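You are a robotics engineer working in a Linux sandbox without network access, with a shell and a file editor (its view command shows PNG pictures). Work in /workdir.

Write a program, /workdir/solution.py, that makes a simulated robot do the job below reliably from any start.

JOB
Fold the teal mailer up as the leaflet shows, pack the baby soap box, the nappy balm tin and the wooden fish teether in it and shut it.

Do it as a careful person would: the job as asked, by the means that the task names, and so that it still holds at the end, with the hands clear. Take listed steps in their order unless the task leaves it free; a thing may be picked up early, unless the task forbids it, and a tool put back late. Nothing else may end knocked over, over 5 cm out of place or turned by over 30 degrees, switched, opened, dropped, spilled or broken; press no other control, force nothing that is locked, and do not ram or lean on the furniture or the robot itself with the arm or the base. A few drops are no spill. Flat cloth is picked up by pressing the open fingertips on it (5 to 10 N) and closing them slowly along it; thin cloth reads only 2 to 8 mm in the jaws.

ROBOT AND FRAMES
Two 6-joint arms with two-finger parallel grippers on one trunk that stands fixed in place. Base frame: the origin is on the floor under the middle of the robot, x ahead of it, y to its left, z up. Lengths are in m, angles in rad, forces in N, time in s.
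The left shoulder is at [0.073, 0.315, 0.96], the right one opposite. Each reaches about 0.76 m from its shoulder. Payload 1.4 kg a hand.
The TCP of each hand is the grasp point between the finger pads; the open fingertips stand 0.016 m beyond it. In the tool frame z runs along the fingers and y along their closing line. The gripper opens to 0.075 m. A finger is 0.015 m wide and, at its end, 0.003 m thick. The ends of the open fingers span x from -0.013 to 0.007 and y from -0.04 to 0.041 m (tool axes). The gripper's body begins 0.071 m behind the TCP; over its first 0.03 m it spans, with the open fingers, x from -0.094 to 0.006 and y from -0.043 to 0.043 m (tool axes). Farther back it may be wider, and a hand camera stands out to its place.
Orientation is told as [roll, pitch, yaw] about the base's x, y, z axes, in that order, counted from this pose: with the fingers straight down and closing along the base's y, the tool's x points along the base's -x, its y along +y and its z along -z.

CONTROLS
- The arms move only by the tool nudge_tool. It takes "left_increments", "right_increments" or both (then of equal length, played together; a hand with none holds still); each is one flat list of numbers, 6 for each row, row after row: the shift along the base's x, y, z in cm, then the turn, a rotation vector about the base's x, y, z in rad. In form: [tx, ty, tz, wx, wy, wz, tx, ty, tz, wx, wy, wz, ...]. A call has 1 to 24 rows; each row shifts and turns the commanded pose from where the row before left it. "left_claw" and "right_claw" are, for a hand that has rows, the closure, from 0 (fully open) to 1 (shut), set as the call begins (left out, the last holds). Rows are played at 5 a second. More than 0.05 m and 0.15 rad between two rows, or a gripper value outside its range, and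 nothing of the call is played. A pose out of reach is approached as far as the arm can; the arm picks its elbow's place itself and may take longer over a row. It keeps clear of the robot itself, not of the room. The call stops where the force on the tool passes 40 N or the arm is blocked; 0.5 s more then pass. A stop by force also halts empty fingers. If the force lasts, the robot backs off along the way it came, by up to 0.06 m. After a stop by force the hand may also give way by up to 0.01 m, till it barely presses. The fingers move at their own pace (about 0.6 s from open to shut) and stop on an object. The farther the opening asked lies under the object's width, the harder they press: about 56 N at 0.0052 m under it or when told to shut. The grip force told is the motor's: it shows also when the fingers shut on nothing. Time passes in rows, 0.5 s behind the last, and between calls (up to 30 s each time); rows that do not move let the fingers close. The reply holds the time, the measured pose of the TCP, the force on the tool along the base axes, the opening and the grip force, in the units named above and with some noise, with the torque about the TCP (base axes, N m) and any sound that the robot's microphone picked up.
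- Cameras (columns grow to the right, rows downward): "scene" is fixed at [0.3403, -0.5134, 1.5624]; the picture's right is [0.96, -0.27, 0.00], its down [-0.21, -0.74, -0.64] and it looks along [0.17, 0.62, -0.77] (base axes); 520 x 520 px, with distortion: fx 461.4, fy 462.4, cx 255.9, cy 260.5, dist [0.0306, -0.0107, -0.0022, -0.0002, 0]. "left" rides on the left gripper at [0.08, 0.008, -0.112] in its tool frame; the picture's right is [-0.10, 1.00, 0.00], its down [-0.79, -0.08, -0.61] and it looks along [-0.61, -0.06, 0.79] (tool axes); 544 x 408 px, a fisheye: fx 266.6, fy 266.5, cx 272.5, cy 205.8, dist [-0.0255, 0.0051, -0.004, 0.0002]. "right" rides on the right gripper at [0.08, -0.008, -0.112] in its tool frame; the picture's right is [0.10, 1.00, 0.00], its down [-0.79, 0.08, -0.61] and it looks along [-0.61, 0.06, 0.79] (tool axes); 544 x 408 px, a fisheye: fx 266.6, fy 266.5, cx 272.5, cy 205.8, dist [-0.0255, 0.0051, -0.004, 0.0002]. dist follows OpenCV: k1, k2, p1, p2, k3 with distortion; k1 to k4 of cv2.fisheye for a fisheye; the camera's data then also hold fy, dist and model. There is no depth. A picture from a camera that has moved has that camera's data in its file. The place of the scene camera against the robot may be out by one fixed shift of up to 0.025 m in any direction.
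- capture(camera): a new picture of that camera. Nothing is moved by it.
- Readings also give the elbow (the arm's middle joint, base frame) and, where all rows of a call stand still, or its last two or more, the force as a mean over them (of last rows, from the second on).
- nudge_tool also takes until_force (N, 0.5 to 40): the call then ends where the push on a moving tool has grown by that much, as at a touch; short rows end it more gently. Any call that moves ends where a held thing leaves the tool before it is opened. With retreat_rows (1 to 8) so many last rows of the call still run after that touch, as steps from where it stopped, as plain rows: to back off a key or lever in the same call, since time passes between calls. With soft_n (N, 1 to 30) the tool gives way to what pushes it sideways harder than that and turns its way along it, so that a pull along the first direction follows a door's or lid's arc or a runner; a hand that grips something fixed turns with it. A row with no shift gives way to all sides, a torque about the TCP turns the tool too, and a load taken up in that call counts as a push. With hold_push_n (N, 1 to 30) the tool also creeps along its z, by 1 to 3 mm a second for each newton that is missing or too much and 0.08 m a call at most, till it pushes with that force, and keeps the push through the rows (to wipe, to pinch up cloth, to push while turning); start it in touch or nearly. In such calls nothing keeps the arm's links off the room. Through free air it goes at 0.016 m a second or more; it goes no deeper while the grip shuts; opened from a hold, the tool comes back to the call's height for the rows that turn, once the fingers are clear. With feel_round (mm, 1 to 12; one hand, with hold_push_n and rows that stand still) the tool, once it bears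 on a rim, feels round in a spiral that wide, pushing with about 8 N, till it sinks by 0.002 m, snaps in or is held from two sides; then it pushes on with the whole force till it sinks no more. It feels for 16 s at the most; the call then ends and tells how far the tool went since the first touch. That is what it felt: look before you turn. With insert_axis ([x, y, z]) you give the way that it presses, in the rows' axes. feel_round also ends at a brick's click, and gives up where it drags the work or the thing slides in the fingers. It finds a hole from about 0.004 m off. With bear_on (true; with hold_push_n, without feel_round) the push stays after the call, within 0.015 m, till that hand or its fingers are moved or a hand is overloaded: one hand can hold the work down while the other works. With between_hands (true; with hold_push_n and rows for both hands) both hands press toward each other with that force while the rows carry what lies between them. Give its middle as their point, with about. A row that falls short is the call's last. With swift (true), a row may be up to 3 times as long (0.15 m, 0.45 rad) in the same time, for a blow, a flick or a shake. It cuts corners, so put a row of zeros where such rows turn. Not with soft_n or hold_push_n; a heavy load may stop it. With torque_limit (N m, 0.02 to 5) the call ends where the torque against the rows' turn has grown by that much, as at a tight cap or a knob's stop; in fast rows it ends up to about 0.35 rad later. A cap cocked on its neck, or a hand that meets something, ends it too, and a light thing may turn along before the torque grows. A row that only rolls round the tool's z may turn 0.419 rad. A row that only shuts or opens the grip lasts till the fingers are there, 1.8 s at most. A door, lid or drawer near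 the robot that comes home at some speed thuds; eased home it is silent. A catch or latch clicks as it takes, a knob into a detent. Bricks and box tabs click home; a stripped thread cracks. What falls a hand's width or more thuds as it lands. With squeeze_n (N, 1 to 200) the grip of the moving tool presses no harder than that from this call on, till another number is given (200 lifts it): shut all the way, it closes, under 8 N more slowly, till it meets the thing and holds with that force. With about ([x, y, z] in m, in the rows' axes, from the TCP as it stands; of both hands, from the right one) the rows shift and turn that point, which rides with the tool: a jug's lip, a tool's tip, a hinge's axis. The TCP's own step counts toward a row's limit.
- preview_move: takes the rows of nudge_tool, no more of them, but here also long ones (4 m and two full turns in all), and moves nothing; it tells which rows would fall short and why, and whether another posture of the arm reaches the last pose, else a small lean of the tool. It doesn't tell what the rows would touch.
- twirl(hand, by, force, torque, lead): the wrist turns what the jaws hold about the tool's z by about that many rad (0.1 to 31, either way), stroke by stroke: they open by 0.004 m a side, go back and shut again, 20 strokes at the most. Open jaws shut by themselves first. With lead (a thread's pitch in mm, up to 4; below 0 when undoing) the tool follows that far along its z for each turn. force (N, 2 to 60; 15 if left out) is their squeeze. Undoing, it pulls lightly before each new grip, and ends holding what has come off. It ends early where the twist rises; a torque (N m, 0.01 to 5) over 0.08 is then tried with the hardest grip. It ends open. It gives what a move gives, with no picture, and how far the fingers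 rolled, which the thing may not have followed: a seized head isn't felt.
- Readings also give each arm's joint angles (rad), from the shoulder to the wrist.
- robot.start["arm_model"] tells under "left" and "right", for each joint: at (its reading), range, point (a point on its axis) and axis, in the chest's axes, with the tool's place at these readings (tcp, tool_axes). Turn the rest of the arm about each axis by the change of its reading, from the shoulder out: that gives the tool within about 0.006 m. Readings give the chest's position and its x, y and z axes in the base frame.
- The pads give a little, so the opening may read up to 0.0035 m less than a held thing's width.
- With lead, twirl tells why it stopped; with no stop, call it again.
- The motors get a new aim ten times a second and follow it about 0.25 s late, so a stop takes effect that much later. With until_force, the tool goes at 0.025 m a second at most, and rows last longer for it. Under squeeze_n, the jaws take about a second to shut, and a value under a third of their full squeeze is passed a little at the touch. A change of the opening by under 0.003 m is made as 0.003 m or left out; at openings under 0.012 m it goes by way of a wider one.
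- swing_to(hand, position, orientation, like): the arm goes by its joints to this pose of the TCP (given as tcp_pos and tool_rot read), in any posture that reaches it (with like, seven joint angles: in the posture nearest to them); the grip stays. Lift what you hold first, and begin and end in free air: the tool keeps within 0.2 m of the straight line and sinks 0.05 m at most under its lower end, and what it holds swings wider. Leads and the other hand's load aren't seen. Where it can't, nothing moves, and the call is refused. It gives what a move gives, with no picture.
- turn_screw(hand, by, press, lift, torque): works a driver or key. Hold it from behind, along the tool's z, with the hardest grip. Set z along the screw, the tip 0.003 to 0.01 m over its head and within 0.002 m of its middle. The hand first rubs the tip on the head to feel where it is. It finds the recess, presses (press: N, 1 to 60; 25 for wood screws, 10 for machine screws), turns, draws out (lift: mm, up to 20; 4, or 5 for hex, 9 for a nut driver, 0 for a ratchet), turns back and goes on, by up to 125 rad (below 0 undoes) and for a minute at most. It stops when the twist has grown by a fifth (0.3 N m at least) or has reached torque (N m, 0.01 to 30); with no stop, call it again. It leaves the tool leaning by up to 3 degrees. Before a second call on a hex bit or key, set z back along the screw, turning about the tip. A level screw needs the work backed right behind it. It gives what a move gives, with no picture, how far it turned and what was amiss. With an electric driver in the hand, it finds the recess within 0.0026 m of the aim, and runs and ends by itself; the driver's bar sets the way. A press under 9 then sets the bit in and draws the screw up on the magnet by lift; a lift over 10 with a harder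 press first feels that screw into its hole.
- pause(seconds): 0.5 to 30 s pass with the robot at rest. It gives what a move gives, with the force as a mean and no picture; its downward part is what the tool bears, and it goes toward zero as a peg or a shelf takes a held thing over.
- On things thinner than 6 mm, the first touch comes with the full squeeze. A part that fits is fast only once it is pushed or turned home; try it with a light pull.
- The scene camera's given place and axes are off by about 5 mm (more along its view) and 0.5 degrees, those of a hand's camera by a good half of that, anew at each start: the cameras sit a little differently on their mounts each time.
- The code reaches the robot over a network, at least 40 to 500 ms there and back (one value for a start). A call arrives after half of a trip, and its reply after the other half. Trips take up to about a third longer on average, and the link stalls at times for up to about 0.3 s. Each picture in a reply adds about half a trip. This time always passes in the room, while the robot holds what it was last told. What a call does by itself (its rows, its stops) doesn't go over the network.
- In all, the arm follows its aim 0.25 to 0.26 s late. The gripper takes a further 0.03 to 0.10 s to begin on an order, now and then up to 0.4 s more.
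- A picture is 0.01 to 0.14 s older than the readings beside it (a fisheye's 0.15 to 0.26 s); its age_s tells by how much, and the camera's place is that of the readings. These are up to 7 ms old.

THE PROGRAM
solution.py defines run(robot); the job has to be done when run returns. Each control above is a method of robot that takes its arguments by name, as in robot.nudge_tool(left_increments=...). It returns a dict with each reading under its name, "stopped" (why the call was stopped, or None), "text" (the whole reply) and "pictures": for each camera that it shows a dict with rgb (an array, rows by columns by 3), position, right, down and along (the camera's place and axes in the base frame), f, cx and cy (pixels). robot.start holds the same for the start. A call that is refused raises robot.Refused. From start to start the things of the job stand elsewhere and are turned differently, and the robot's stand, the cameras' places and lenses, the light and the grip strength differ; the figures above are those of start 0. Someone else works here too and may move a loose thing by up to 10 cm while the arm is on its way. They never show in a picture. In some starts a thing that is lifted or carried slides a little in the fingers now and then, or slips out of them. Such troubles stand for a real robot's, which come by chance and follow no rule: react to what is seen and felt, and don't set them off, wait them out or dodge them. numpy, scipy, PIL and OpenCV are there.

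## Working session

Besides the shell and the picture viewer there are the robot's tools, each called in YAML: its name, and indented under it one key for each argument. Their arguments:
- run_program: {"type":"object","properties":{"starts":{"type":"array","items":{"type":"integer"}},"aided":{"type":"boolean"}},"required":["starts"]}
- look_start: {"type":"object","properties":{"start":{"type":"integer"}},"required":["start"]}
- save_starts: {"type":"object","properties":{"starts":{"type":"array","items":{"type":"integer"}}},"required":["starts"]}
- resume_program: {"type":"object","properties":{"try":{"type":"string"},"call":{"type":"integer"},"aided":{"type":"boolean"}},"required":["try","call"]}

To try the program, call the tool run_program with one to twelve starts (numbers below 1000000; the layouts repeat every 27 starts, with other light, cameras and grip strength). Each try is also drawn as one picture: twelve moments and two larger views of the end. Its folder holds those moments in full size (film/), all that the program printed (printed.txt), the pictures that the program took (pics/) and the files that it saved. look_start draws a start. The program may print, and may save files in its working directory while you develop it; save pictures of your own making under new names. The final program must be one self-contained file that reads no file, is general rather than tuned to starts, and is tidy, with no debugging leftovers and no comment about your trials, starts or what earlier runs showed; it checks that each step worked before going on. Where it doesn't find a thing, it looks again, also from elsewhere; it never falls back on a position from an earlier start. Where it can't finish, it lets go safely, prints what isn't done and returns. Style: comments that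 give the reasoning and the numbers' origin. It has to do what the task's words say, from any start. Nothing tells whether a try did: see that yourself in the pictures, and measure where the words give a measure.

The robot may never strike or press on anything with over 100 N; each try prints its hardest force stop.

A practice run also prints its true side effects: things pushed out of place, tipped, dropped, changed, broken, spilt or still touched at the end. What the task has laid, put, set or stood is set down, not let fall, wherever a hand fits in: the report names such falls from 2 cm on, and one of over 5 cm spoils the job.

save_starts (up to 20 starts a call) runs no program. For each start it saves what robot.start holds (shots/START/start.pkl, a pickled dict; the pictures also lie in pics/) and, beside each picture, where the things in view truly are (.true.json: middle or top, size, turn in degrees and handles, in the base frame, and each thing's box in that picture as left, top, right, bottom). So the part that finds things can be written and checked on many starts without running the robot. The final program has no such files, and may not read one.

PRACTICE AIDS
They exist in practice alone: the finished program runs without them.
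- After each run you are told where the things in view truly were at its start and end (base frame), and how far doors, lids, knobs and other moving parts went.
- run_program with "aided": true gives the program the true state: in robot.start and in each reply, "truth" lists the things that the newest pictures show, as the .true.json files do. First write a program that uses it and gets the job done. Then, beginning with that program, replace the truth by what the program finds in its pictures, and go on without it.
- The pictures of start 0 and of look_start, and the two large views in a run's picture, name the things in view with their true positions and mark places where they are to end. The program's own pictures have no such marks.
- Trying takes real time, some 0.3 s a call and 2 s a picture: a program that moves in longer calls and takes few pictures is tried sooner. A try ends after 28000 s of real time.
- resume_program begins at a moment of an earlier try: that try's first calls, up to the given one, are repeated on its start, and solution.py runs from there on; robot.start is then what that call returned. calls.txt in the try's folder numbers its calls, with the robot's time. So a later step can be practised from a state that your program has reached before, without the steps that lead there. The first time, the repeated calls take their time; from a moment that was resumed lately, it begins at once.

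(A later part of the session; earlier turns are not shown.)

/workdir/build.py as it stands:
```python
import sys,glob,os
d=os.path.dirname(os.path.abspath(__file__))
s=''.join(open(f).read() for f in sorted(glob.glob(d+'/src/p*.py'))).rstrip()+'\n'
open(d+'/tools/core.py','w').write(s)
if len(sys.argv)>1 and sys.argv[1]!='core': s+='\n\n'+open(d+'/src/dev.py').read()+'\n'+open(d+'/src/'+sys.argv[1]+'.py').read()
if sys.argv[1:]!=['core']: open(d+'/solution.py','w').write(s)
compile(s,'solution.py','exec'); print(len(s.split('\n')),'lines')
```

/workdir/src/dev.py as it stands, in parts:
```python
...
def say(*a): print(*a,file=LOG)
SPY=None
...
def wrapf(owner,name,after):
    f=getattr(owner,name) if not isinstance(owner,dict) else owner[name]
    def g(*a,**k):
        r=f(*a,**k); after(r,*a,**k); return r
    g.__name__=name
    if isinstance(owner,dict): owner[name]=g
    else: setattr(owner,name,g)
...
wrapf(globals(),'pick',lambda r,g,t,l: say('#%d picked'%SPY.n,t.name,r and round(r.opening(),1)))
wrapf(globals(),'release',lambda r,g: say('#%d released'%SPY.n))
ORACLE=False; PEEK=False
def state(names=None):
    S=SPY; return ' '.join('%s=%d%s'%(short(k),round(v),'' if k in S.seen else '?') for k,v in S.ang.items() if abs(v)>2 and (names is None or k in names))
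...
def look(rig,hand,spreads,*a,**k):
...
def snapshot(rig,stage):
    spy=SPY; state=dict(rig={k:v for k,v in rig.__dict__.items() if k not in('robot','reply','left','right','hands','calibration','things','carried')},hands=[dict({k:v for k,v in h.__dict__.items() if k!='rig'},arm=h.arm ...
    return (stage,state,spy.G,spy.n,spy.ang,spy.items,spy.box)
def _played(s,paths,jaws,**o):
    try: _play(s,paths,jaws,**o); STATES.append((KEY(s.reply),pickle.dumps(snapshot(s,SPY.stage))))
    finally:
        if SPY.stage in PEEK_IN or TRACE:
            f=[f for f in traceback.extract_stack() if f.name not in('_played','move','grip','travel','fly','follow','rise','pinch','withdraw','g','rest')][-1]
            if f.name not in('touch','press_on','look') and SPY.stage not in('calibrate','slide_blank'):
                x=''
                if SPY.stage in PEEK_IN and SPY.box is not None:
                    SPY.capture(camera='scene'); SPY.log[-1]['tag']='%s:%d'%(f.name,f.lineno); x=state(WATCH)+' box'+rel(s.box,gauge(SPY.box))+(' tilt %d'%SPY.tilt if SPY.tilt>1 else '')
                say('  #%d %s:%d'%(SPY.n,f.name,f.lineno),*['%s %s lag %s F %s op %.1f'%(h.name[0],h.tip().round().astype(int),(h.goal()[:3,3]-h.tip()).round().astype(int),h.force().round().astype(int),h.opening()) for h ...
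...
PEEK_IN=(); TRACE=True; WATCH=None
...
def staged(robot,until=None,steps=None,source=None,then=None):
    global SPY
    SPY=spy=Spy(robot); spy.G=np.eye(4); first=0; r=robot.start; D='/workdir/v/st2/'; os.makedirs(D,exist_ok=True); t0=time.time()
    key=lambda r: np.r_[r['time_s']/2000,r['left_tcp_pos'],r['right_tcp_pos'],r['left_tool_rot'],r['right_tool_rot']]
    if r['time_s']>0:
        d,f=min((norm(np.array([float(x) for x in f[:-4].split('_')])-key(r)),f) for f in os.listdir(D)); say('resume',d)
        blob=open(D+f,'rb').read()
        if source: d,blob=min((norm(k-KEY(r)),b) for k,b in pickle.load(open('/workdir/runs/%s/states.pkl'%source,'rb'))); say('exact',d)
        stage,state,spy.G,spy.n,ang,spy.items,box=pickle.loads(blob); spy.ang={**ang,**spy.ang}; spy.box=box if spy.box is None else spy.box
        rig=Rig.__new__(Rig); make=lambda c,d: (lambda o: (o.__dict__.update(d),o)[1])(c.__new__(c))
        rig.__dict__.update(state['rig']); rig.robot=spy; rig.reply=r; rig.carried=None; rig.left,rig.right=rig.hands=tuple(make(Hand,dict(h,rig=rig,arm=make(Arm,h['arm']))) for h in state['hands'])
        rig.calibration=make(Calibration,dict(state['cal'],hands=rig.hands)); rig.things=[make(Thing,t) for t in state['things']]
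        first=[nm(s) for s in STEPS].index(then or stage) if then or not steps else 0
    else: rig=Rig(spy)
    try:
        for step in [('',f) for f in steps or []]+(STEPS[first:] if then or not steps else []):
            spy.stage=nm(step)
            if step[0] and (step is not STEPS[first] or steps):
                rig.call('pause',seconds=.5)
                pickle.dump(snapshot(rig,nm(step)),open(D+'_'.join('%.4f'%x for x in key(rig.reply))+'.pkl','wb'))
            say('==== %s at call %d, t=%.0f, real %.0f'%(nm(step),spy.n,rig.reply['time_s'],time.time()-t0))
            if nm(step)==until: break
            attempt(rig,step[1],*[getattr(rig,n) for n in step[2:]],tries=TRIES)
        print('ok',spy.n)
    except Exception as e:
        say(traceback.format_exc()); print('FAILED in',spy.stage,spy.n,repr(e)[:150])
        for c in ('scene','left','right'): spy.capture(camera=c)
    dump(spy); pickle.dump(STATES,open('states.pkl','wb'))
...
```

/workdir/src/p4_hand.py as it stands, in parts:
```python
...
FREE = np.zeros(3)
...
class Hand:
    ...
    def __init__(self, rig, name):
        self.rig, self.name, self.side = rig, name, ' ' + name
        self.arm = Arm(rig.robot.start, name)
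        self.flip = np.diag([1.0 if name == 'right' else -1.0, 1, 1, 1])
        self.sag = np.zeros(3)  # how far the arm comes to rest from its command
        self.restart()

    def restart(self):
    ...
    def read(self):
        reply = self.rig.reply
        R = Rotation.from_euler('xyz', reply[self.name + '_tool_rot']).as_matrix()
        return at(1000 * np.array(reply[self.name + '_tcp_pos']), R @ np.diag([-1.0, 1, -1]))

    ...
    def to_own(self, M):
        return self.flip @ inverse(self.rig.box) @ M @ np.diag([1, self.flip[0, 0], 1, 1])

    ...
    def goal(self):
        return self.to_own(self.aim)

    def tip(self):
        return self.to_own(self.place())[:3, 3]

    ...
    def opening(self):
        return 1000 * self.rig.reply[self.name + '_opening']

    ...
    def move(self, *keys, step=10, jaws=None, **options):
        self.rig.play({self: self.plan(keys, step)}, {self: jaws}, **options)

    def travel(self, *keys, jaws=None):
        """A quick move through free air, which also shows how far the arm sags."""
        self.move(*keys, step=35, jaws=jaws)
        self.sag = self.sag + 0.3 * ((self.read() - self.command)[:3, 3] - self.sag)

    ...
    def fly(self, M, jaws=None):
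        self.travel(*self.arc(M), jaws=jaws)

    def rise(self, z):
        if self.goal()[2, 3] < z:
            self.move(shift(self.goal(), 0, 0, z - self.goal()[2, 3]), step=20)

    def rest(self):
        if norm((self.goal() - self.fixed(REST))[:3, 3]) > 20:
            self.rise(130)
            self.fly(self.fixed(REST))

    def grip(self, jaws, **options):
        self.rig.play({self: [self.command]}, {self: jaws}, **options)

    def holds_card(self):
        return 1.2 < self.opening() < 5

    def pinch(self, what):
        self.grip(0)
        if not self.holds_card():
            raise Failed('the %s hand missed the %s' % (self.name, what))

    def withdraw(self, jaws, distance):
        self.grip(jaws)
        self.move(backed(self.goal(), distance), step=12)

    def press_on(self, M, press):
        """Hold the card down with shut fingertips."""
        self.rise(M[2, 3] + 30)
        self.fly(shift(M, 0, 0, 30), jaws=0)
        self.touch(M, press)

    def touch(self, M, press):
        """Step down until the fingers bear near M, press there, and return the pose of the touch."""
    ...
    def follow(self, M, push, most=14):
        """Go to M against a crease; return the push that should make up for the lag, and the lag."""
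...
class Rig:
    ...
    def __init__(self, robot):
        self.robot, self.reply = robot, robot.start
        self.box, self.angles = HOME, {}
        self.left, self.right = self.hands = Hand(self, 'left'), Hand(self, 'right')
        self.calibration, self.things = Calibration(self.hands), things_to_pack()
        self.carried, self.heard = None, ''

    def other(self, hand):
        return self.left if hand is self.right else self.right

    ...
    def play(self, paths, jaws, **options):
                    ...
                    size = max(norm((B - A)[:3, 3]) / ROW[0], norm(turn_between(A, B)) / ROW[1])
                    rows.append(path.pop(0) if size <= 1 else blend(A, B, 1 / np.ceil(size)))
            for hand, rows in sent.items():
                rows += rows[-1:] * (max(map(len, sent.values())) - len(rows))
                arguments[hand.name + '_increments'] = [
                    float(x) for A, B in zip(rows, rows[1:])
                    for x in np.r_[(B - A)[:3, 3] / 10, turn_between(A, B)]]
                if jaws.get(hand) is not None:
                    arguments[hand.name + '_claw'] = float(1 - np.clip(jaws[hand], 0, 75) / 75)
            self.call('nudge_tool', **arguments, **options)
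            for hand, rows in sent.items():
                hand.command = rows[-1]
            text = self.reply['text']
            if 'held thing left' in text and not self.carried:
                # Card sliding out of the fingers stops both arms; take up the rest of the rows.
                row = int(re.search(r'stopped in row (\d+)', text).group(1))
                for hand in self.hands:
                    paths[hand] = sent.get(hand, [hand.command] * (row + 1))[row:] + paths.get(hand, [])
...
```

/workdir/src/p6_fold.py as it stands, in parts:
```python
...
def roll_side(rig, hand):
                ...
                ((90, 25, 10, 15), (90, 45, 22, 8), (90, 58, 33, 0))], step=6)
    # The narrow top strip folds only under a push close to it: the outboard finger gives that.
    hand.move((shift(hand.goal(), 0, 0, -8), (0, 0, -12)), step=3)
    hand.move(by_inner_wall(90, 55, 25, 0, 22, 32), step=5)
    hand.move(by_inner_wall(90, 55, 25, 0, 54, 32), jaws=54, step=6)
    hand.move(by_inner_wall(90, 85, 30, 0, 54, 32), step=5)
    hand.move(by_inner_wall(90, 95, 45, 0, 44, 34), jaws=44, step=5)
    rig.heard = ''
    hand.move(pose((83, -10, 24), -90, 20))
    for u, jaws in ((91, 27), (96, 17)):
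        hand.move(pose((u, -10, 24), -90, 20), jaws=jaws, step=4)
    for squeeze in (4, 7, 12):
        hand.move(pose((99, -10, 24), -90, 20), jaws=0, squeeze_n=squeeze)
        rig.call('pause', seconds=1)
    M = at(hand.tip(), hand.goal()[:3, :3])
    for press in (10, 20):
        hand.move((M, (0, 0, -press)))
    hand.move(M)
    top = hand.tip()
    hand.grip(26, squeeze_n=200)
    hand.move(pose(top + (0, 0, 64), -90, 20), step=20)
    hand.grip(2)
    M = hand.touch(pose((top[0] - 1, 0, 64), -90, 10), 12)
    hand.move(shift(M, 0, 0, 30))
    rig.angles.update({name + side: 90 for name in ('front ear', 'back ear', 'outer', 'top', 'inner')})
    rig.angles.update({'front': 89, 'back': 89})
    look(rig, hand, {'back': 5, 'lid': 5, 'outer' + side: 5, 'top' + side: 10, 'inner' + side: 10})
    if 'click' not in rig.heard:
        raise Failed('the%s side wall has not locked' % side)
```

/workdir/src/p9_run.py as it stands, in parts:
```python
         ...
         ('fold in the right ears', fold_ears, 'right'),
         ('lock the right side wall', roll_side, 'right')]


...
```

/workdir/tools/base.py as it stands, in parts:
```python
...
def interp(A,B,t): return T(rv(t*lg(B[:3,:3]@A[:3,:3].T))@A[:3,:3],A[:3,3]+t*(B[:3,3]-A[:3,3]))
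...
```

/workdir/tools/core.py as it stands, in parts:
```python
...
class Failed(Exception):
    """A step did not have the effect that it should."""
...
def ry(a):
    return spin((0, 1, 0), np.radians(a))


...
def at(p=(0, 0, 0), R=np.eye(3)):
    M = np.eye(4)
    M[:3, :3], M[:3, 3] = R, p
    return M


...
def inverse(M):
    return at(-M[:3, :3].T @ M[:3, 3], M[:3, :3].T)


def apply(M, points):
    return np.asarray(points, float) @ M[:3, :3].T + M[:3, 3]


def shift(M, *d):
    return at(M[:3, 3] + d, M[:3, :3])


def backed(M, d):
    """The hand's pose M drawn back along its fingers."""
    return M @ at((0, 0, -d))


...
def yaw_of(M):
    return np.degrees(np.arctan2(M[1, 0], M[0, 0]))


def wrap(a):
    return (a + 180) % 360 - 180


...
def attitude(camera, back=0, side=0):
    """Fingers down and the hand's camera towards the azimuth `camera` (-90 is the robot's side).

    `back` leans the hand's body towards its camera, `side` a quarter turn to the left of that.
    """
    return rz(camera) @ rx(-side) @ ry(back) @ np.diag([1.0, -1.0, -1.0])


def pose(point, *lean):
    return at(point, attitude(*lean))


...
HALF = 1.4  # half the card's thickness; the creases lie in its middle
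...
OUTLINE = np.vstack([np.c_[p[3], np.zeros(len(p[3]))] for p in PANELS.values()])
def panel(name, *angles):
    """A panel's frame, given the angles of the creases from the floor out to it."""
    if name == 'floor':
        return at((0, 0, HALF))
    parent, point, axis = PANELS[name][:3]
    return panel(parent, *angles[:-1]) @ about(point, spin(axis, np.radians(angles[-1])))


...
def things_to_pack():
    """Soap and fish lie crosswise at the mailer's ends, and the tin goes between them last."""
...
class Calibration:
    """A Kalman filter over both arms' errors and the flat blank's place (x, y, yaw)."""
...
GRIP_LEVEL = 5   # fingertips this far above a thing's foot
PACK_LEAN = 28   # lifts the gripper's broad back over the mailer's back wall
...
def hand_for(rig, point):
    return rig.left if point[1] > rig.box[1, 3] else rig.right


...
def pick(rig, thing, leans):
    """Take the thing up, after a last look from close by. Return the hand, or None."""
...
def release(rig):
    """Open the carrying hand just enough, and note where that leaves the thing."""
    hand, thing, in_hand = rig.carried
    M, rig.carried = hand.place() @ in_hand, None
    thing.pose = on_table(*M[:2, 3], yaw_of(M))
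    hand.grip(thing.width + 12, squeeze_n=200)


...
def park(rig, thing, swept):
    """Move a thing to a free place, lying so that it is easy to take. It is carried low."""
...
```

```bash
cd /workdir; for r in 076 077 078 079 080 081 082 083; do echo "=== $r"; sed -n '/def run/,$p' runs/${r}_start9/solution.py | cut -c1-330; done | tail -62
```

```text
=== 079
def run(j,L,R):
    j.snap('scene'); j.sync(); K='lid wL wR tuck'
    def see(tag,h=R): j.snap('scene'); j.say(tag,h,K)
    L.grip(14); L.move(mirror(LP(8,78,50,2,74))); L.grip(0); see('repinch',L); j.sync()
    R.travel(shift(R.goal,0,0,70),op=0); R.fly(shift(TQ(8,-30),0,0,30)); R.move(TQ(8,-30,44))
    ts=(0,20,45,70,95,120,145)
    lead(j,R,[TQ(8,t,44) for t in ts],[TN(8,t) for t in ts],np.array([0,0,2.]),'t',K)
    R.move(TQ(8,110),TQ(8,70),shift(TQ(8,50),0,-10,25)); see('off'); R.travel(at((120,-30,220),att(0,25,0)))
    unwing(j,L); j.sync(); A=att(180,10,50)
    L.fly(at((-60,-40,135),A),op=0); L.move(at((-60,20,115),A)); see('in',L)
    for u in (-110,): L.move(at((u,20,115),A)); see('hook',L)
    L.move(at((-75,15,115),A),at((-70,-40,130),A)); see('out',L)
    wallhold(j,L); see('hold'); j.sync()
=== 080
def run(j,L,R):
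    j.snap('scene'); j.sync(); K='lid wL wR tuck'
    def see(tag,h=R): j.snap('scene'); j.say(tag,h,K)
    wallhold(j,R); toppinch(j,L); R.move(shift(R.goal,20,0,30)); see('free'); j.sync()
    wing(j,R,False); unwing(j,R); letgo(j,L); L.travel(at((-200,-20,190),att(180,50,0)))
    toppinch(j,R); j.sync(); wing(j,L,False); unwing(j,L); j.sync(); wallhold(j,L)
    for lid,t in ((-10,30),(-30,70),(-42,105),(-52,132)): R.move(TP(lid,t,25,12,30)); see('crank')
    R.move(TP(-30,100,25,12,30),TP(0,70,25,12,30)); see('back'); letgo(j,R); see('free')
=== 081
def run(j,L,R):
    j.snap('scene'); j.sync(); K='lid wL wR tuck'
    def see(tag,h=R): j.snap('scene'); j.say(tag,h,K)
    lid,t=j.ang['lid'],j.ang['tuck']; a=36
    R.travel(shift(R.goal,0,0,35),op=0); R.fly(shift(TQ(lid,t,a),0,0,25)); R.move(TQ(lid,t,a)); see('on')
    P=[(5,72),(20,78),(35,90),(46,105),(54,118),(60,120),(66,118)]
    lead(j,R,[TQ(l,t,a) for l,t in P],[TN(l,t) for l,t in P],np.array([0,0,2.5]),'c',K,top=7); j.snap('right'); j.snap('left')
    R.move(shift(R.goal,0,-25,10)); see('off'); j.snap('right')
    A=att(0,25,0); R.travel(at((25,-50,140),A),at((25,-10,125),A))
    for l in (75,85,90): R.move(at(app(LF(l),(25,80,-1.4)),A),step=6); see('down')
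    R.move((R.goal,(0,0,-10))); see('press'); R.move(shift(R.goal,0,0,60)); see('off'); L.move(shift(L.goal,-30,0,50)); j.call('pause',seconds=5); see('end'); j.snap('right')
=== 082
def run(j,L,R):
    j.snap('scene'); j.sync(); K='lid wL wR tuck'
    def see(tag,h=R): j.snap('scene'); j.say(tag,h,K)
    lid,t=j.ang['lid'],j.ang['tuck']
    R.travel(shift(R.goal,0,0,35),op=75); G=shift(AP(lid,75,side=-5),0,8,0); R.fly(shift(G,30,0,65)); R.move(G); see('on')
    for l in (15,30,42): R.move((AP(l,75,side=-3),(0,-1.5,-1))); see('l%d'%l)
    for l,t,a,b in ((44,75,44,28),(46,90,40,28),(49,105,37,29),(52,120,35,30),(58,120,35,30),(63,119,34,30),(67,118,32,30)):
        M,op=CL(l,t,a,b); R.move((M,(0,-1,-1.5)),op=op,step=6); see('%d %d op%d'%(l,t,op))
    j.snap('right'); j.snap('left')
    R.move(AP(69,50,side=-15,s=75),op=50,step=6); see('open'); R.move(AP(72,70,side=0,s=75),op=70,step=6); see('open')
    for l in (80,90): R.move(AP(l,70,s=78),step=6); see('down')
    R.move((R.goal,(0,0,-10))); see('press'); R.move(shift(R.goal,0,0,60)); see('off'); L.move(shift(L.goal,-10,0,60)); j.call('pause',seconds=5); see('end'); j.snap('right')
=== 083
def run(j,L,R):
    j.snap('scene'); j.sync(); K='lid wL wR tuck'
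    def see(tag,h=R): j.snap('scene'); j.say(tag,h,K)
    lid,t=j.ang['lid'],j.ang['tuck']
    R.travel(shift(R.goal,0,0,25),op=0); R.fly(shift(LQ(lid-9),0,0,35)); R.move(LQ(lid-9)); see('on')
    P=(5,20,35,50,65,80)
    lead(j,R,[LQ(l) for l in P],[LF(l)[:3,:3] for l in P],np.array([0,0,2.]),'c',K,top=8); j.snap('right')
    R.move(LQ(60),LQ(40),LQ(20),shift(LQ(20),0,0,40)); see('off'); j.sync(); lid=j.ang['lid']
    R.move(shift(AP(lid,75,side=-3),0,5,45),op=75); R.move(AP(lid,75,side=-3,s=84)); see('on')
    P=(40,50); f=lead(j,R,[AP(l,75,s=84) for l in P],[LF(l)[:3,:3] for l in P],np.array([0,0,1.5]),'c',K,top=8); f=LF(50)[:3,:3]@f
    for l,t,a,b in ((50,75,42,22),(50,90,38,24),(51,105,35,26),(53,120,33,28),(58,120,33,28),(63,119,32,28),(67,118,30,28)):
        M,op=CL(l,t,a,b); R.move((M,f),op=op,step=6); see('%d %d op%d'%(l,t,op)); print(np.round(M[:3,3]))
    j.snap('right'); j.snap('left')
```

```bash
cd /workdir; for r in 080 083; do echo "=== $r"; grep -v "unreach\|touch" runs/${r}_start9/printed.txt | cut -c1-150; done
```

```text
=== 080
state 458.6_0.3460_0.2126_0.9269_0.3424_-0.2468_0.9275.pkl 0.0024 459.4
#13 fork [-26 123 165] F [-1 -1  0] lid=-28 wL=1 wR=6 tuck=0 box [0 0] 0
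0.0032
#16 pinch [-24 106 167] F [0 3 5] lid=-29 wL=1 wR=6 tuck=36 box [0 1] 0
#19 up [-24  52 181] F [-1  4  4] lid=-2 wL=1 wR=-12 tuck=11 box [0 1] 0
#21 free [120 -19  89] F [-1  0 -2] lid=-2 wL=1 wR=2 tuck=11 box [0 0] 0
#24 behind [126  94 122] F [0 2 0] lid=-2 wL=1 wR=2 tuck=10 box [0 0] 0
#26 w100 [ 91  35 112] F [ 2  3 -1] lid=-1 wL=1 wR=96 tuck=10 box [1 0] 0
#28 w145 [ 64  45 116] F [ 1 -4 -1] lid=-1 wL=1 wR=136 tuck=10 box [1 0] 0
#30 op16 [ 64  47 116] F [-1  4  1] lid=1 wL=1 wR=162 tuck=7 box [ 1 -1] 1
#33 free [169  13 154] F [1 2 0] lid=1 wL=1 wR=85 tuck=6 box [ 1 -1] 1
#40 fork [ 26  73 176] F [1 0 1] lid=-9 wL=1 wR=85 tuck=14 box [0 0] 0
0.0021
#43 pinch [ 26  71 174] F [ 1 -2  0] lid=-11 wL=1 wR=85 tuck=19 box [0 3] 0
#46 up [ 24  44 176] F [-1  5  0] lid=-6 wL=1 wR=85 tuck=13 box [ -1 -16] 0
#49 behind [-126   94  122] F [-1  1  0] lid=-6 wL=1 wR=85 tuck=13 box [ 0 -1] 0
#51 w100 [-91  36 113] F [-3  1  1] lid=-8 wL=97 wR=85 tuck=13 box [ 1 -9] 1
#53 w145 [-65  45 115] F [-2 -3  0] lid=-8 wL=135 wR=85 tuck=14 box [ 1 -9] 1
#55 op16 [-64  51 117] F [2 5 2] lid=-5 wL=171 wR=85 tuck=11 box [ 2 -8] 1
#58 free [-170   14  153] F [ 1 -1 -2] lid=-7 wL=89 wR=85 tuck=12 box [ 1 -9] 1
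#67 crank [ 25  70 175] F [0 2 5] lid=-11 wL=89 wR=85 tuck=29 box [1 0] 0
#69 crank [ 27 100 159] F [0 0 3] lid=-27 wL=89 wR=85 tuck=68 box [1 0] 0
#71 crank [ 26 116 144] F [ 2 -2  4] lid=-38 wL=89 wR=85 tuck=103 box [0 0] 0
#73 crank [ 24 126 132] F [ 3 -5  4] lid=-44 wL=89 wR=85 tuck=128 box [0 2] 1
#75 back [ 25  48 170] F [0 3 0] lid=-4 wL=89 wR=85 tuck=73 box [0 1] 1
#78 free [ 59 -11 190] F [-1  2 -2] lid=-10 wL=89 wR=85 tuck=67 box [0 1] 0
calls 78 {'F': 90, 'B': 90, 'lid': -10, 'tuck': 67, 'eFR': 90, 'eBR': 90, 'oR': 90, 'tR': 92, 'iR': 87, 'wR': 85, 'eFL': 90, 'eBL': 90, 'oL': 90, 'tL'
=== 083
state 561.8_0.3443_0.0879_0.8184_0.3470_-0.0820_0.9436.pkl 0.0004 562.0
#5 on [ 26  88 142] F [-1  5  1] lid=-10 wL=89 wR=85 tuck=67 box [0 0] 0
#8 c e=[-2.  2.  0.] f=[-0.6  0.5  1.1] [ 27  50 151] F [-1  5  2] lid=1 wL=89 wR=85 tuck=67 box [ 1 -3] -2
#10 c e=[ 0. -1.  1.] f=[-0.5  1.   1. ] [ 25  28 146] F [-1  5  1] lid=14 wL=89 wR=85 tuck=67 box [ 1 -3] -2
#12 c e=[ 1. -2. -0.] f=[-0.3  1.2  1.1] [ 24   8 137] F [-1  5  1] lid=29 wL=89 wR=85 tuck=67 box [ 1 -4] -2
#14 c e=[ 2. -2. -1.] f=[0.  1.1 1.6] [ 23 -10 123] F [-2  5  2] lid=44 wL=89 wR=88 tuck=67 box [ 2 -4] -2
#16 c e=[ 3.  1. -0.] f=[0.5 1.  1.5] [ 22 -27 103] F [-2  4  2] lid=61 wL=89 wR=88 tuck=67 box [ 1 -4] -2
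#18 c e=[3. 1. 0.] f=[1.1 0.9 1.1] [ 22 -36  80] F [-2  4  2] lid=78 wL=89 wR=89 tuck=67 box [ 1 -4] -2
#21 off [ 26  25 185] F [ 1 -2 -2] lid=42 wL=89 wR=87 tuck=67 box [ 2 -4] -2
#24 on [ 25 -37 124] F [0 0 1] lid=42 wL=89 wR=87 tuck=67 box [0 0] 0
#27 c e=[-0.  3.  0.] f=[-0.  -0.4  0. ] [ 25 -36 126] F [ 2 -2  0] lid=42 wL=89 wR=87 tuck=67 box [0 0] 0
#29 c e=[ 0. -1.  1.] f=[ 0.1  0.1 -0.2] [ 25 -43 116] F [-1  3  0] lid=47 wL=89 wR=88 tuck=67 box [0 0] 0
#31 50 75 op54 [ 26 -37 109] F [-2  1  0] lid=50 wL=89 wR=88 tuck=73 box [0 0] 0
[ 25. -33. 111.]
#33 50 90 op47 [ 27 -34 105] F [-1  1  1] lid=53 wL=89 wR=88 tuck=82 box [0 0] 0
[ 25. -28. 107.]
#35 51 105 op40 [ 27 -32  98] F [-1  0  1] lid=58 wL=89 wR=88 tuck=92 box [0 0] 0
[ 25. -23. 104.]
#37 53 120 op34 [ 27 -29  95] F [-2 -1  1] lid=62 wL=89 wR=88 tuck=100 box [0 3] 1
[ 25. -19. 100.]
#39 58 120 op34 [ 25 -26  94] F [ 1 -2  6] lid=63 wL=? wR=88 tuck=103 box [-1  4] 2
[ 25. -22.  93.]
#41 63 119 op34 [ 25 -29  86] F [ 0 -2  4] lid=67 wL=? wR=88 tuck=103 box [-1  4] 2
[ 25. -25.  87.]
#43 67 118 op33 [ 25 -30  82] F [ 1 -2  4] lid=70 wL=? wR=88 tuck=102 box [-1  4] 2
[ 25. -27.  82.]
calls 45 {'F': 90, 'B': 90, 'lid': 70, 'tuck': 102, 'eFR': 90, 'eBR': 90, 'oR': 90, 'tR': 92, 'iR': 87, 'wR': 88, 'eFL': 90, 'eBL': 90, 'oL': 90, 'tL'
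```

```bash
cd /workdir; python3 - <<'E'
p='src/p4_hand.py'; s=open(p).read()
s=s.replace('''        self.sag = np.zeros(3)  # how far the arm comes to rest from its command
''','''        self.sag = np.zeros(3)  # how far the arm comes to rest from its command
        self.jaws = 75          # the opening last asked for
''')
s=s.replace('''        return 1.2 < self.opening() < 5
''','''        return self.jaws == 0 and 1.2 < self.opening() < 5
''')
s=s.replace('''                    arguments[hand.name + '_claw'] = float(1 - np.clip(jaws[hand], 0, 75) / 75)
''','''                    hand.jaws = jaws[hand]
                    arguments[hand.name + '_claw'] = float(1 - np.clip(hand.jaws, 0, 75) / 75)
''')
open(p,'w').write(s)

p='src/p6_fold.py'; s=open(p).read()
old=s[s.index("    for u, jaws in ((91, 27), (96, 17)):"):s.index("    rig.angles.update({name + side: 90 for name in ('front ear'")]
new='''    for u, jaws in ((91, 27), (96, 17)):
        hand.move(pose((u, -10, 27), -90, 20), jaws=jaws, step=4)
    # The tabs now ride on the floor. Fingers that slide down under a light grip drag them in.
    hand.move(pose((99, -10, 27), -90, 20), jaws=0, squeeze_n=13)
    for press in (12, 20, 25, 30, 34):
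        M = at(hand.tip(), hand.goal()[:3, :3])
        if 'click' not in rig.heard and M[2, 3] > 12:
            hand.move((M, (0, 0, -press)))
    hand.move(at(hand.tip(), M[:3, :3]))
    top = hand.tip()
    hand.grip(26, squeeze_n=200)
    hand.move(pose(top + (0, 0, 64), -90, 20), step=20)
    hand.grip(4)
    M = hand.touch(pose((top[0], 0, 64), -90, 10), 18)
    hand.move(shift(M, 0, 0, 30))
'''
s=s.replace(old,new).replace("hand.move(pose((83, -10, 24), -90, 20))","hand.move(pose((83, -10, 25), -90, 20))")
open(p,'w').write(s)

open('src/p7_pack.py','w').write('''# ----------------------------------------------------------------------------------- packing

CARRY = 82  # fingertips' height over the table, with which a thing clears the 60 mm walls
FLOOR = 2 * HALF
UPRIGHT = {'back': 3, 'lid': 6}


def lies_inside(rig, thing, M):
    """Is the thing at M within the walls, which stand 95 and 52 mm from the middle?"""
    rim = apply(inverse(rig.box) @ M, np.c_[thing.outline, np.zeros(len(thing.outline))])
    return bool((np.abs(rim[:, :2]).max(0) < (99, 57)).all())


def free_end(rig, hand):
    """+1 for the hand's own end of the mailer, or -1 where a thing lies there already."""
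    taken = [hand.to_own(thing.pose)[0, 3] for thing in rig.things if thing.packed]
    return -1 if taken and taken[0] > 0 else 1


def spread_out(rig, hand):
    """Open the fingers between the first two things, which makes room for the tin and them."""
    M = pose((0, 3, FLOOR + 6), -90, PACK_LEAN)
    hand.move(shift(M, 0, 0, CARRY), step=20, jaws=12)
    hand.move(M, step=12)
    for jaws in (30, 42, 54, 64):
        hand.grip(jaws)
    hand.move(shift(M, 0, 0, CARRY), step=15, jaws=56)


def pack(rig, thing):
    """Lift the thing over the front wall and set it down on the mailer's floor."""
    for hand in rig.hands:
        if hand.holds_card():
            hand.withdraw(24, 50)
    hand = hand_for(rig, thing.pose[:3, 3]) if thing.pose is not None else rig.right
    rig.other(hand).rest()
    hand.rise(130)
    look(rig, hand, UPRIGHT)
    hand = pick(rig, thing, [PACK_LEAN])
    if hand is None:
        park(rig, thing, apply(rig.box, OUTLINE))
        hand = pick(rig, thing, [PACK_LEAN])
    if hand is None:
        raise Failed('the %s lies where it can not be taken' % thing.name)
    hand.rise(35)
    hand.fly(pose((210, -20, 35), -90, PACK_LEAN))
    hand.rise(CARRY)
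    down = pose((thing.slot * free_end(rig, hand), 3, FLOOR + GRIP_LEVEL + 1), -90, PACK_LEAN)
    hand.travel(shift(down, 0, 0, CARRY - down[2, 3]))
    if abs(hand.opening() - thing.width) > 9:
        raise Failed('the %s has slipped out of the fingers' % thing.name)
    hand.move(shift(down, 0, 0, 30), down, step=10)
    release(rig)
    hand.move(shift(down, 0, 0, CARRY), step=15)
    thing.packed = True
    if sum(thing.packed for thing in rig.things) == 2:
        spread_out(rig, hand)
    look(rig, hand, UPRIGHT, pose((0, -10, 150), -90, 0))


''')

open('src/p8_close.py','w').write('''# ----------------------------------------------------------------------------------- closing

LID_VIEW = {'back': 2, 'lid': 8, 'tuck': 12, 'wing right': 8, 'wing left': 8}


def lid_frame(lid):
    """x along the lid's crease, y up the lid, z out of its inner face."""
    return panel('lid', 89, lid) @ at((0, 111.9, 0))


def hold_side(hand):
    hand.press_on(pose((100, -22, 61), -90, 10, 35), 14)


def on_tuck(lid, tuck, out=12):
    """A fork on the tuck flap, its tips `out` from the crease."""
    return panel('tuck', 89, lid, tuck) @ pose((25, 216.6 + out, 0), 0, 30, 90)


def pinch_tuck(rig, hand):
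    """Take the flap from above; a flap that leans back is set upright by the closing fingers."""
    look(rig, hand, LID_VIEW)
    lid, tuck = rig.angles['lid'], rig.angles.get('tuck', 0)
    upright = max(tuck, 10 - lid)
    fork = shift(on_tuck(lid, upright), 0, (on_tuck(lid, tuck, 30) - on_tuck(lid, upright, 30))[1, 3], 0)
    hand.fly(backed(fork, 65), jaws=64)
    hand.move(fork, step=15)
    hand.move(on_tuck(lid, upright), jaws=20)
    hand.pinch('tuck flap')


def by_lid(lid, u, up, ahead):
    """Fingertips that come from the side and close across the lid."""
    return lid_frame(lid) @ pose((u, up, ahead), 0, 62, 90)


def behind_wing(lid, wing, out=38, jaws=50):
    """The front fingertip on the wing's back, `out` from its crease."""
    u, _, ahead = (92.3, 0, 0) + ry(-wing) @ (out, 0, -3)
    return by_lid(lid, u, 58, ahead - jaws / 2)


def fold_wing(rig, hand):
    """While the other hand holds the lid, sweep the wing round and squeeze it flat against it."""
    holder, name = rig.other(hand), 'wing' + hand.side
    if holder.goal()[2, 3] < 100 and holder.holds_card():
        holder.withdraw(24, 50)
    if hand.holds_card():
        hand.withdraw(30, 70)
    pull = rig.angles['lid'] < -15
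    if pull:  # a lid that leans far back is out of the wing hand's reach
        hold_side(hand)
    else:
        hand.rest()
    pinch_tuck(rig, holder)
    if pull:
        push = FREE
        for _ in range(2):
            push, _ = holder.follow(on_tuck(8, 0), push)
        rig.angles.update({'lid': 0, 'tuck': 10})
        hand.move(shift(hand.goal(), 20, 0, 30))
    look(rig, hand, LID_VIEW, pose((190, -40, 150), -90, 10, 20))
    lid = rig.angles['lid'] + 6
    hand.fly(behind_wing(lid, -14, 80), jaws=50)
    hand.move(*[behind_wing(lid, wing) for wing in (-28, 0, 25, 50, 75, 100, 125, 145)])
    hand.move(by_lid(lid, 66, 54, 6), jaws=16, step=5)
    hand.move(by_lid(lid, 84, 56, 14), jaws=44)
    hand.move(by_lid(lid, 125, 70, 20), by_lid(lid, 170, 100, 30))
    rig.angles[name] = 86
    look(rig, hand, LID_VIEW, pose((190, -40, 150), -90, 10, 20))
    if rig.angles[name] < 75:
        raise Failed('the%s wing has not stayed folded' % hand.side)


def fold_tuck(rig):
    """Crank the flap far over while the lid gives way backwards, which keeps the wrist in range."""
    hand = rig.right
    hold_side(rig.left)
    if not hand.holds_card():
        pinch_tuck(rig, hand)
    hand.move(*[on_tuck(*key) for key in ((-10, 30), (-30, 70), (-42, 105), (-52, 132))])
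    hand.move(on_tuck(-30, 100), on_tuck(0, 70))
    hand.withdraw(30, 70)
    rig.angles.update({'lid': -10, 'tuck': 67})
    look(rig, hand, LID_VIEW)


def behind_lid(lid, jaws=0, side=0, up=78):
    """The rear fingertip on the lid's back, `up` from its crease."""
    R = attitude(0, 25, side)
    return at(apply(lid_frame(lid), (25, up, -3)) - R[:, 1] * np.sign(R[1, 1]) * jaws / 2, R)


def astride(lid, tuck, down_tuck, down_lid):
    """The pose and opening that put one fingertip on each side of the crease between them."""
    rear = apply(lid_frame(lid), (25, 104.7 - down_lid, -2))
    front = apply(panel('tuck', 89, lid, tuck), (25, 216.6 + down_tuck, -2))
    _, v, z = rear - front
    return pose((rear + front) / 2, 0, 25, -np.degrees(np.arctan2(z, v))), np.hypot(v, z)


def lower_lid(rig):
    """Push the lid nearly shut once, so that it comes to rest half way."""
    hand, lid = rig.right, rig.angles['lid']
    hand.rise(220)
    hand.fly(shift(behind_lid(lid - 9, 0, 8, 92), 0, 0, 60), jaws=0)
    hand.move(behind_lid(lid - 9, 0, 8, 92))
    push = FREE
    for lid in (5, 20, 35, 50, 65, 80):
        push, _ = hand.follow(behind_lid(lid, 0, np.interp(lid, [40, 80], [8, 0]), 92), push, most=8)
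    hand.move(*[behind_lid(lid, 0, 8, 92) for lid in (60, 40, 20)])
    hand.rise(190)
    rig.angles.update({'lid': 42, 'tuck': 67})


def shut_lid(rig):
    """Squeeze the flap in under the lid, lower it behind the front wall, and press the lid home."""
    hand = rig.right
    look(rig, hand, LID_VIEW)
    lid, tuck = rig.angles['lid'], rig.angles['tuck']
    M, _ = astride(lid, tuck, 44, 34)
    hand.fly(shift(M, 0, -4, 55), jaws=75)
    hand.move(shift(M, 0, -3, 0))
    for key in ((lid, 78, 43, 34), (lid, 95, 42, 34), (lid + 1, 112, 41, 34), (lid + 3, 128, 40, 34),
                (lid + 5, 135, 40, 34)):
        M, jaws = astride(*key)
        hand.move((M, (0, 0, -1.5)), jaws=jaws, step=6)
    rig.angles.update({'lid': lid + 5, 'tuck': 125})
    look(rig, hand, LID_VIEW, None)
    hand.move(*[(astride(lid, 135, 40, 34)[0], (0, -1, -2)) for lid in (55, 61, 67)], step=6)
    for key in ((68, 122, 36, 33), (69, 108, 32, 32)):
        M, jaws = astride(*key)
        hand.move((M, (0, -1, -2)), jaws=jaws, step=6)
    hand.move((behind_lid(71, 52, -15, 75), (0, 0, -2)), jaws=52, step=6)
    hand.move((behind_lid(74, 60, 0, 75), (0, 0, -2)), jaws=60, step=6)
    hand.move(*[(behind_lid(lid, 60), (0, 0, -3)) for lid in (80, 90)], step=6)
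    hand.move((hand.goal(), (0, 0, -10)))
    hand.rise(130)
    rig.left.move(shift(rig.left.goal(), 10, 0, 60))
    rig.angles.update({'lid': 89, 'tuck': 90, 'wing right': 90, 'wing left': 90})
    look(rig, hand, {'lid': 5})
    for hand in rig.hands:
        hand.rest()


''')
p='src/p9_run.py'; s=open(p).read()
s=s.replace('''         ('lock the right side wall', roll_side, 'right')]
''','''         ('lock the right side wall', roll_side, 'right'),
         ('pack the baby soap box', pack, 'soap'),
         ('pack the wooden fish teether', pack, 'fish'),
         ('pack the nappy balm tin', pack, 'tin'),
         ('fold in the right wing', fold_wing, 'right'),
         ('fold in the left wing', fold_wing, 'left'),
         ('fold the tuck flap', fold_tuck),
         ('lower the lid', lower_lid),
         ('shut the lid', shut_lid)]
''')
open(p,'w').write(s)
p='src/p4_hand.py'; s=open(p).read()
s=s.replace('''        self.calibration, self.things = Calibration(self.hands), things_to_pack()
''','''        self.soap, self.fish, self.tin = self.things = things_to_pack()
        self.calibration = Calibration(self.hands)
''')
open(p,'w').write(s)
p='src/dev.py'; s=open(p).read()
s=s.replace("'calibration','things','carried')","'calibration','things','carried','soap','fish','tin')")
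s=s.replace("rig.things=[make(Thing,t) for t in state['things']]","rig.soap,rig.fish,rig.tin=rig.things=[make(Thing,t) for t in state['things']]")
s=s.replace("make(Hand,dict(h,rig=rig,","make(Hand,dict({'jaws':0,**h},rig=rig,")
s=s.replace("wrapf(globals(),'release',lambda r,g: say('#%d released'%SPY.n))","""def items(rig): return ' '.join('%s(%.0f %.0f %.0f y%.0f t%.0f)'%(k,*apply(inverse(SPY.box),x[:3]),wrap(x[3]-yaw_of(SPY.box)),x[4]) for k,x in SPY.items.items() if k in('soap','balm','fish')) if SPY.box is not None else ''
wrapf(globals(),'release',lambda r,g: say('#%d released'%SPY.n,items(g)))""")
s=s.replace("x=state(WATCH)+' box'","x=(items(s) if SPY.stage.startswith('pack') else state(WATCH if 'side' in SPY.stage or 'ears' in SPY.stage else ['lid','tuck','wing left','wing right']))+' box'")
s=s.replace("if SPY.stage in PEEK_IN or TRACE:","if SPY.stage.startswith(PEEK_IN) or TRACE:").replace("if SPY.stage in PEEK_IN and SPY.box","if SPY.stage.startswith(PEEK_IN) and SPY.box")
open(p,'w').write(s)
E
cat > src/x_all.py <<'E'
ORACLE=True; PEEK_IN=('roll_side','pack','fold_wing','fold_tuck','lower','shut'); WATCH=[n+s for n in ('outer','top','inner') for s in(' left',' right')]+['back']
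def run(robot): staged(robot)
E
python3 build.py x_all
```

```text
1806 lines
```

resume_program:
  try: "097_start13"
  call: 331
  aided: true

```text
start 13: the program ran to its end; ended at 761 s after 236 calls; force stops 0; side effects: none; picture: runs/100_start13/film.png
truly, at the start (base frame, m): teal mailer middle [0.377, 0.026, 0.741], turned -56.0 degrees; baby soap box middle [0.519, 0.36, 0.749], turned 94.0 degrees; teal mailer inside top [0.38, 0.029, 0.743], turned -56.0 degrees; nappy balm tin middle [0.491, 0.491, 0.749], turned -19.0 degrees; wooden fish teether middle [0.653, -0.179, 0.749], turned -90.0 degrees; teal mailer left inner wall middle [0.267, 0.19, 0.741], turned to 0.0 degrees (shut 90.0, open 0.0); teal mailer left wall top middle [0.285, 0.163, 0.741], turned to 0.0 degrees (shut 90.0, open 0.0); teal mailer left back ear middle [0.376, 0.175, 0.741], turned to 0.0 degrees (shut 90.0, open 0.0); teal mailer left outer wall middle [0.303, 0.136, 0.741], turned to -0.0 degrees (shut 90.0, open 0.0); teal mailer left lid wing middle [0.451, 0.212, 0.741], turned to 0.0 degrees (shut 90.0, open 0.0); teal mailer left front ear middle [0.24, 0.084, 0.741], turned to -0.0 degrees (shut 90.0, open 0.0); teal mailer back wall middle [0.446, 0.073, 0.741], turned to -0.0 degrees (shut 90.0, open 0.0); teal mailer lid middle [0.513, 0.118, 0.741], turned to -0.0 degrees (shut 90.0, open 0.0); teal mailer front wall middle [0.308, -0.02, 0.741], turned to -0.0 degrees (shut 90.0, open 0.0); teal mailer tuck flap middle [0.578, 0.161, 0.741], turned to -0.0 degrees (shut 90.0, open 0.0); teal mailer right front ear middle [0.378, -0.122, 0.741], turned to -0.0 degrees (shut 90.0, open 0.0)
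truly, at the end (base frame, m): teal mailer middle [0.401, -0.001, 0.741], turned -89.0 degrees; baby soap box middle [0.402, 0.043, 0.752], turned -180.0 degrees; teal mailer inside top [0.405, -0.001, 0.743], turned -89.0 degrees; nappy balm tin middle [0.491, 0.491, 0.749], turned -19.0 degrees; wooden fish teether middle [0.561, -0.303, 0.749], turned -178.0 degrees; teal mailer right lid wing middle [0.48, -0.113, 0.848], turned to 10.6 degrees (shut 90.0, open 0.0); teal mailer right back ear middle [0.434, -0.101, 0.769], turned to 89.5 degrees (shut 90.0, open 0.0); teal mailer right outer wall middle [0.403, -0.105, 0.771], turned to 89.6 degrees (shut 90.0, open 0.0); teal mailer right wall top middle [0.403, -0.102, 0.8], turned to 81.5 degrees (shut 90.0, open 0.0); teal mailer right inner wall middle [0.403, -0.098, 0.772], turned to 97.7 degrees (shut 90.0, open 0.0); teal mailer left lid wing middle [0.479, 0.113, 0.846], turned to 1.0 degrees (shut 90.0, open 0.0); teal mailer left wall top middle [0.4, 0.099, 0.8], turned to 88.1 degrees (shut 90.0, open 0.0); teal mailer left outer wall middle [0.4, 0.102, 0.771], turned to 89.5 degrees (shut 90.0, open 0.0); teal mailer left front ear middle [0.369, 0.098, 0.769], turned to 89.5 degrees (shut 90.0, open 0.0); teal mailer left inner wall middle [0.4, 0.095, 0.771], turned to 91.2 degrees (shut 90.0, open 0.0); teal mailer left back ear middle [0.43, 0.099, 0.769], turned to 89.5 degrees (shut 90.0, open 0.0)
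truly, parts that move: teal mailer left inner wall turns from 90 (shut) to 0 (open) degrees: 0 at the start, 0 to 105.6 on the way, 91.2 at the end; teal mailer left wall top turns from 90 (shut) to 0 (open) degrees: 0 at the start, 0 to 91.9 on the way, 88.1 at the end; teal mailer left back ear turns from 90 (shut) to 0 (open) degrees: 0 at the start, 0 to 92.4 on the way, 89.5 at the end; teal mailer left outer wall turns from 90 (shut) to 0 (open) degrees: -0 at the start, -0 to 90.4 on the way, 89.5 at the end; teal mailer left lid wing turns from 90 (shut) to 0 (open) degrees: 0 at the start, 0 to 1.3 on the way, 1 at the end; teal mailer left front ear turns from 90 (shut) to 0 (open) degrees: -0 at the start, -0 to 90 on the way, 89.5 at the end; teal mailer back wall turns from 90 (shut) to 0 (open) degrees: -0 at the start, -0 to 89.3 on the way, 89.3 at the end; teal mailer lid turns from 90 (shut) to 0 (open) degrees: -0 at the start, -29.3 to -0 on the way, -28.1 at the end
FAILED in pack_fish 564 Failed('a move was stopped (stopped in row 2 (right hand): the held thing left the tool; the commanded pose is now the measured one)')
```

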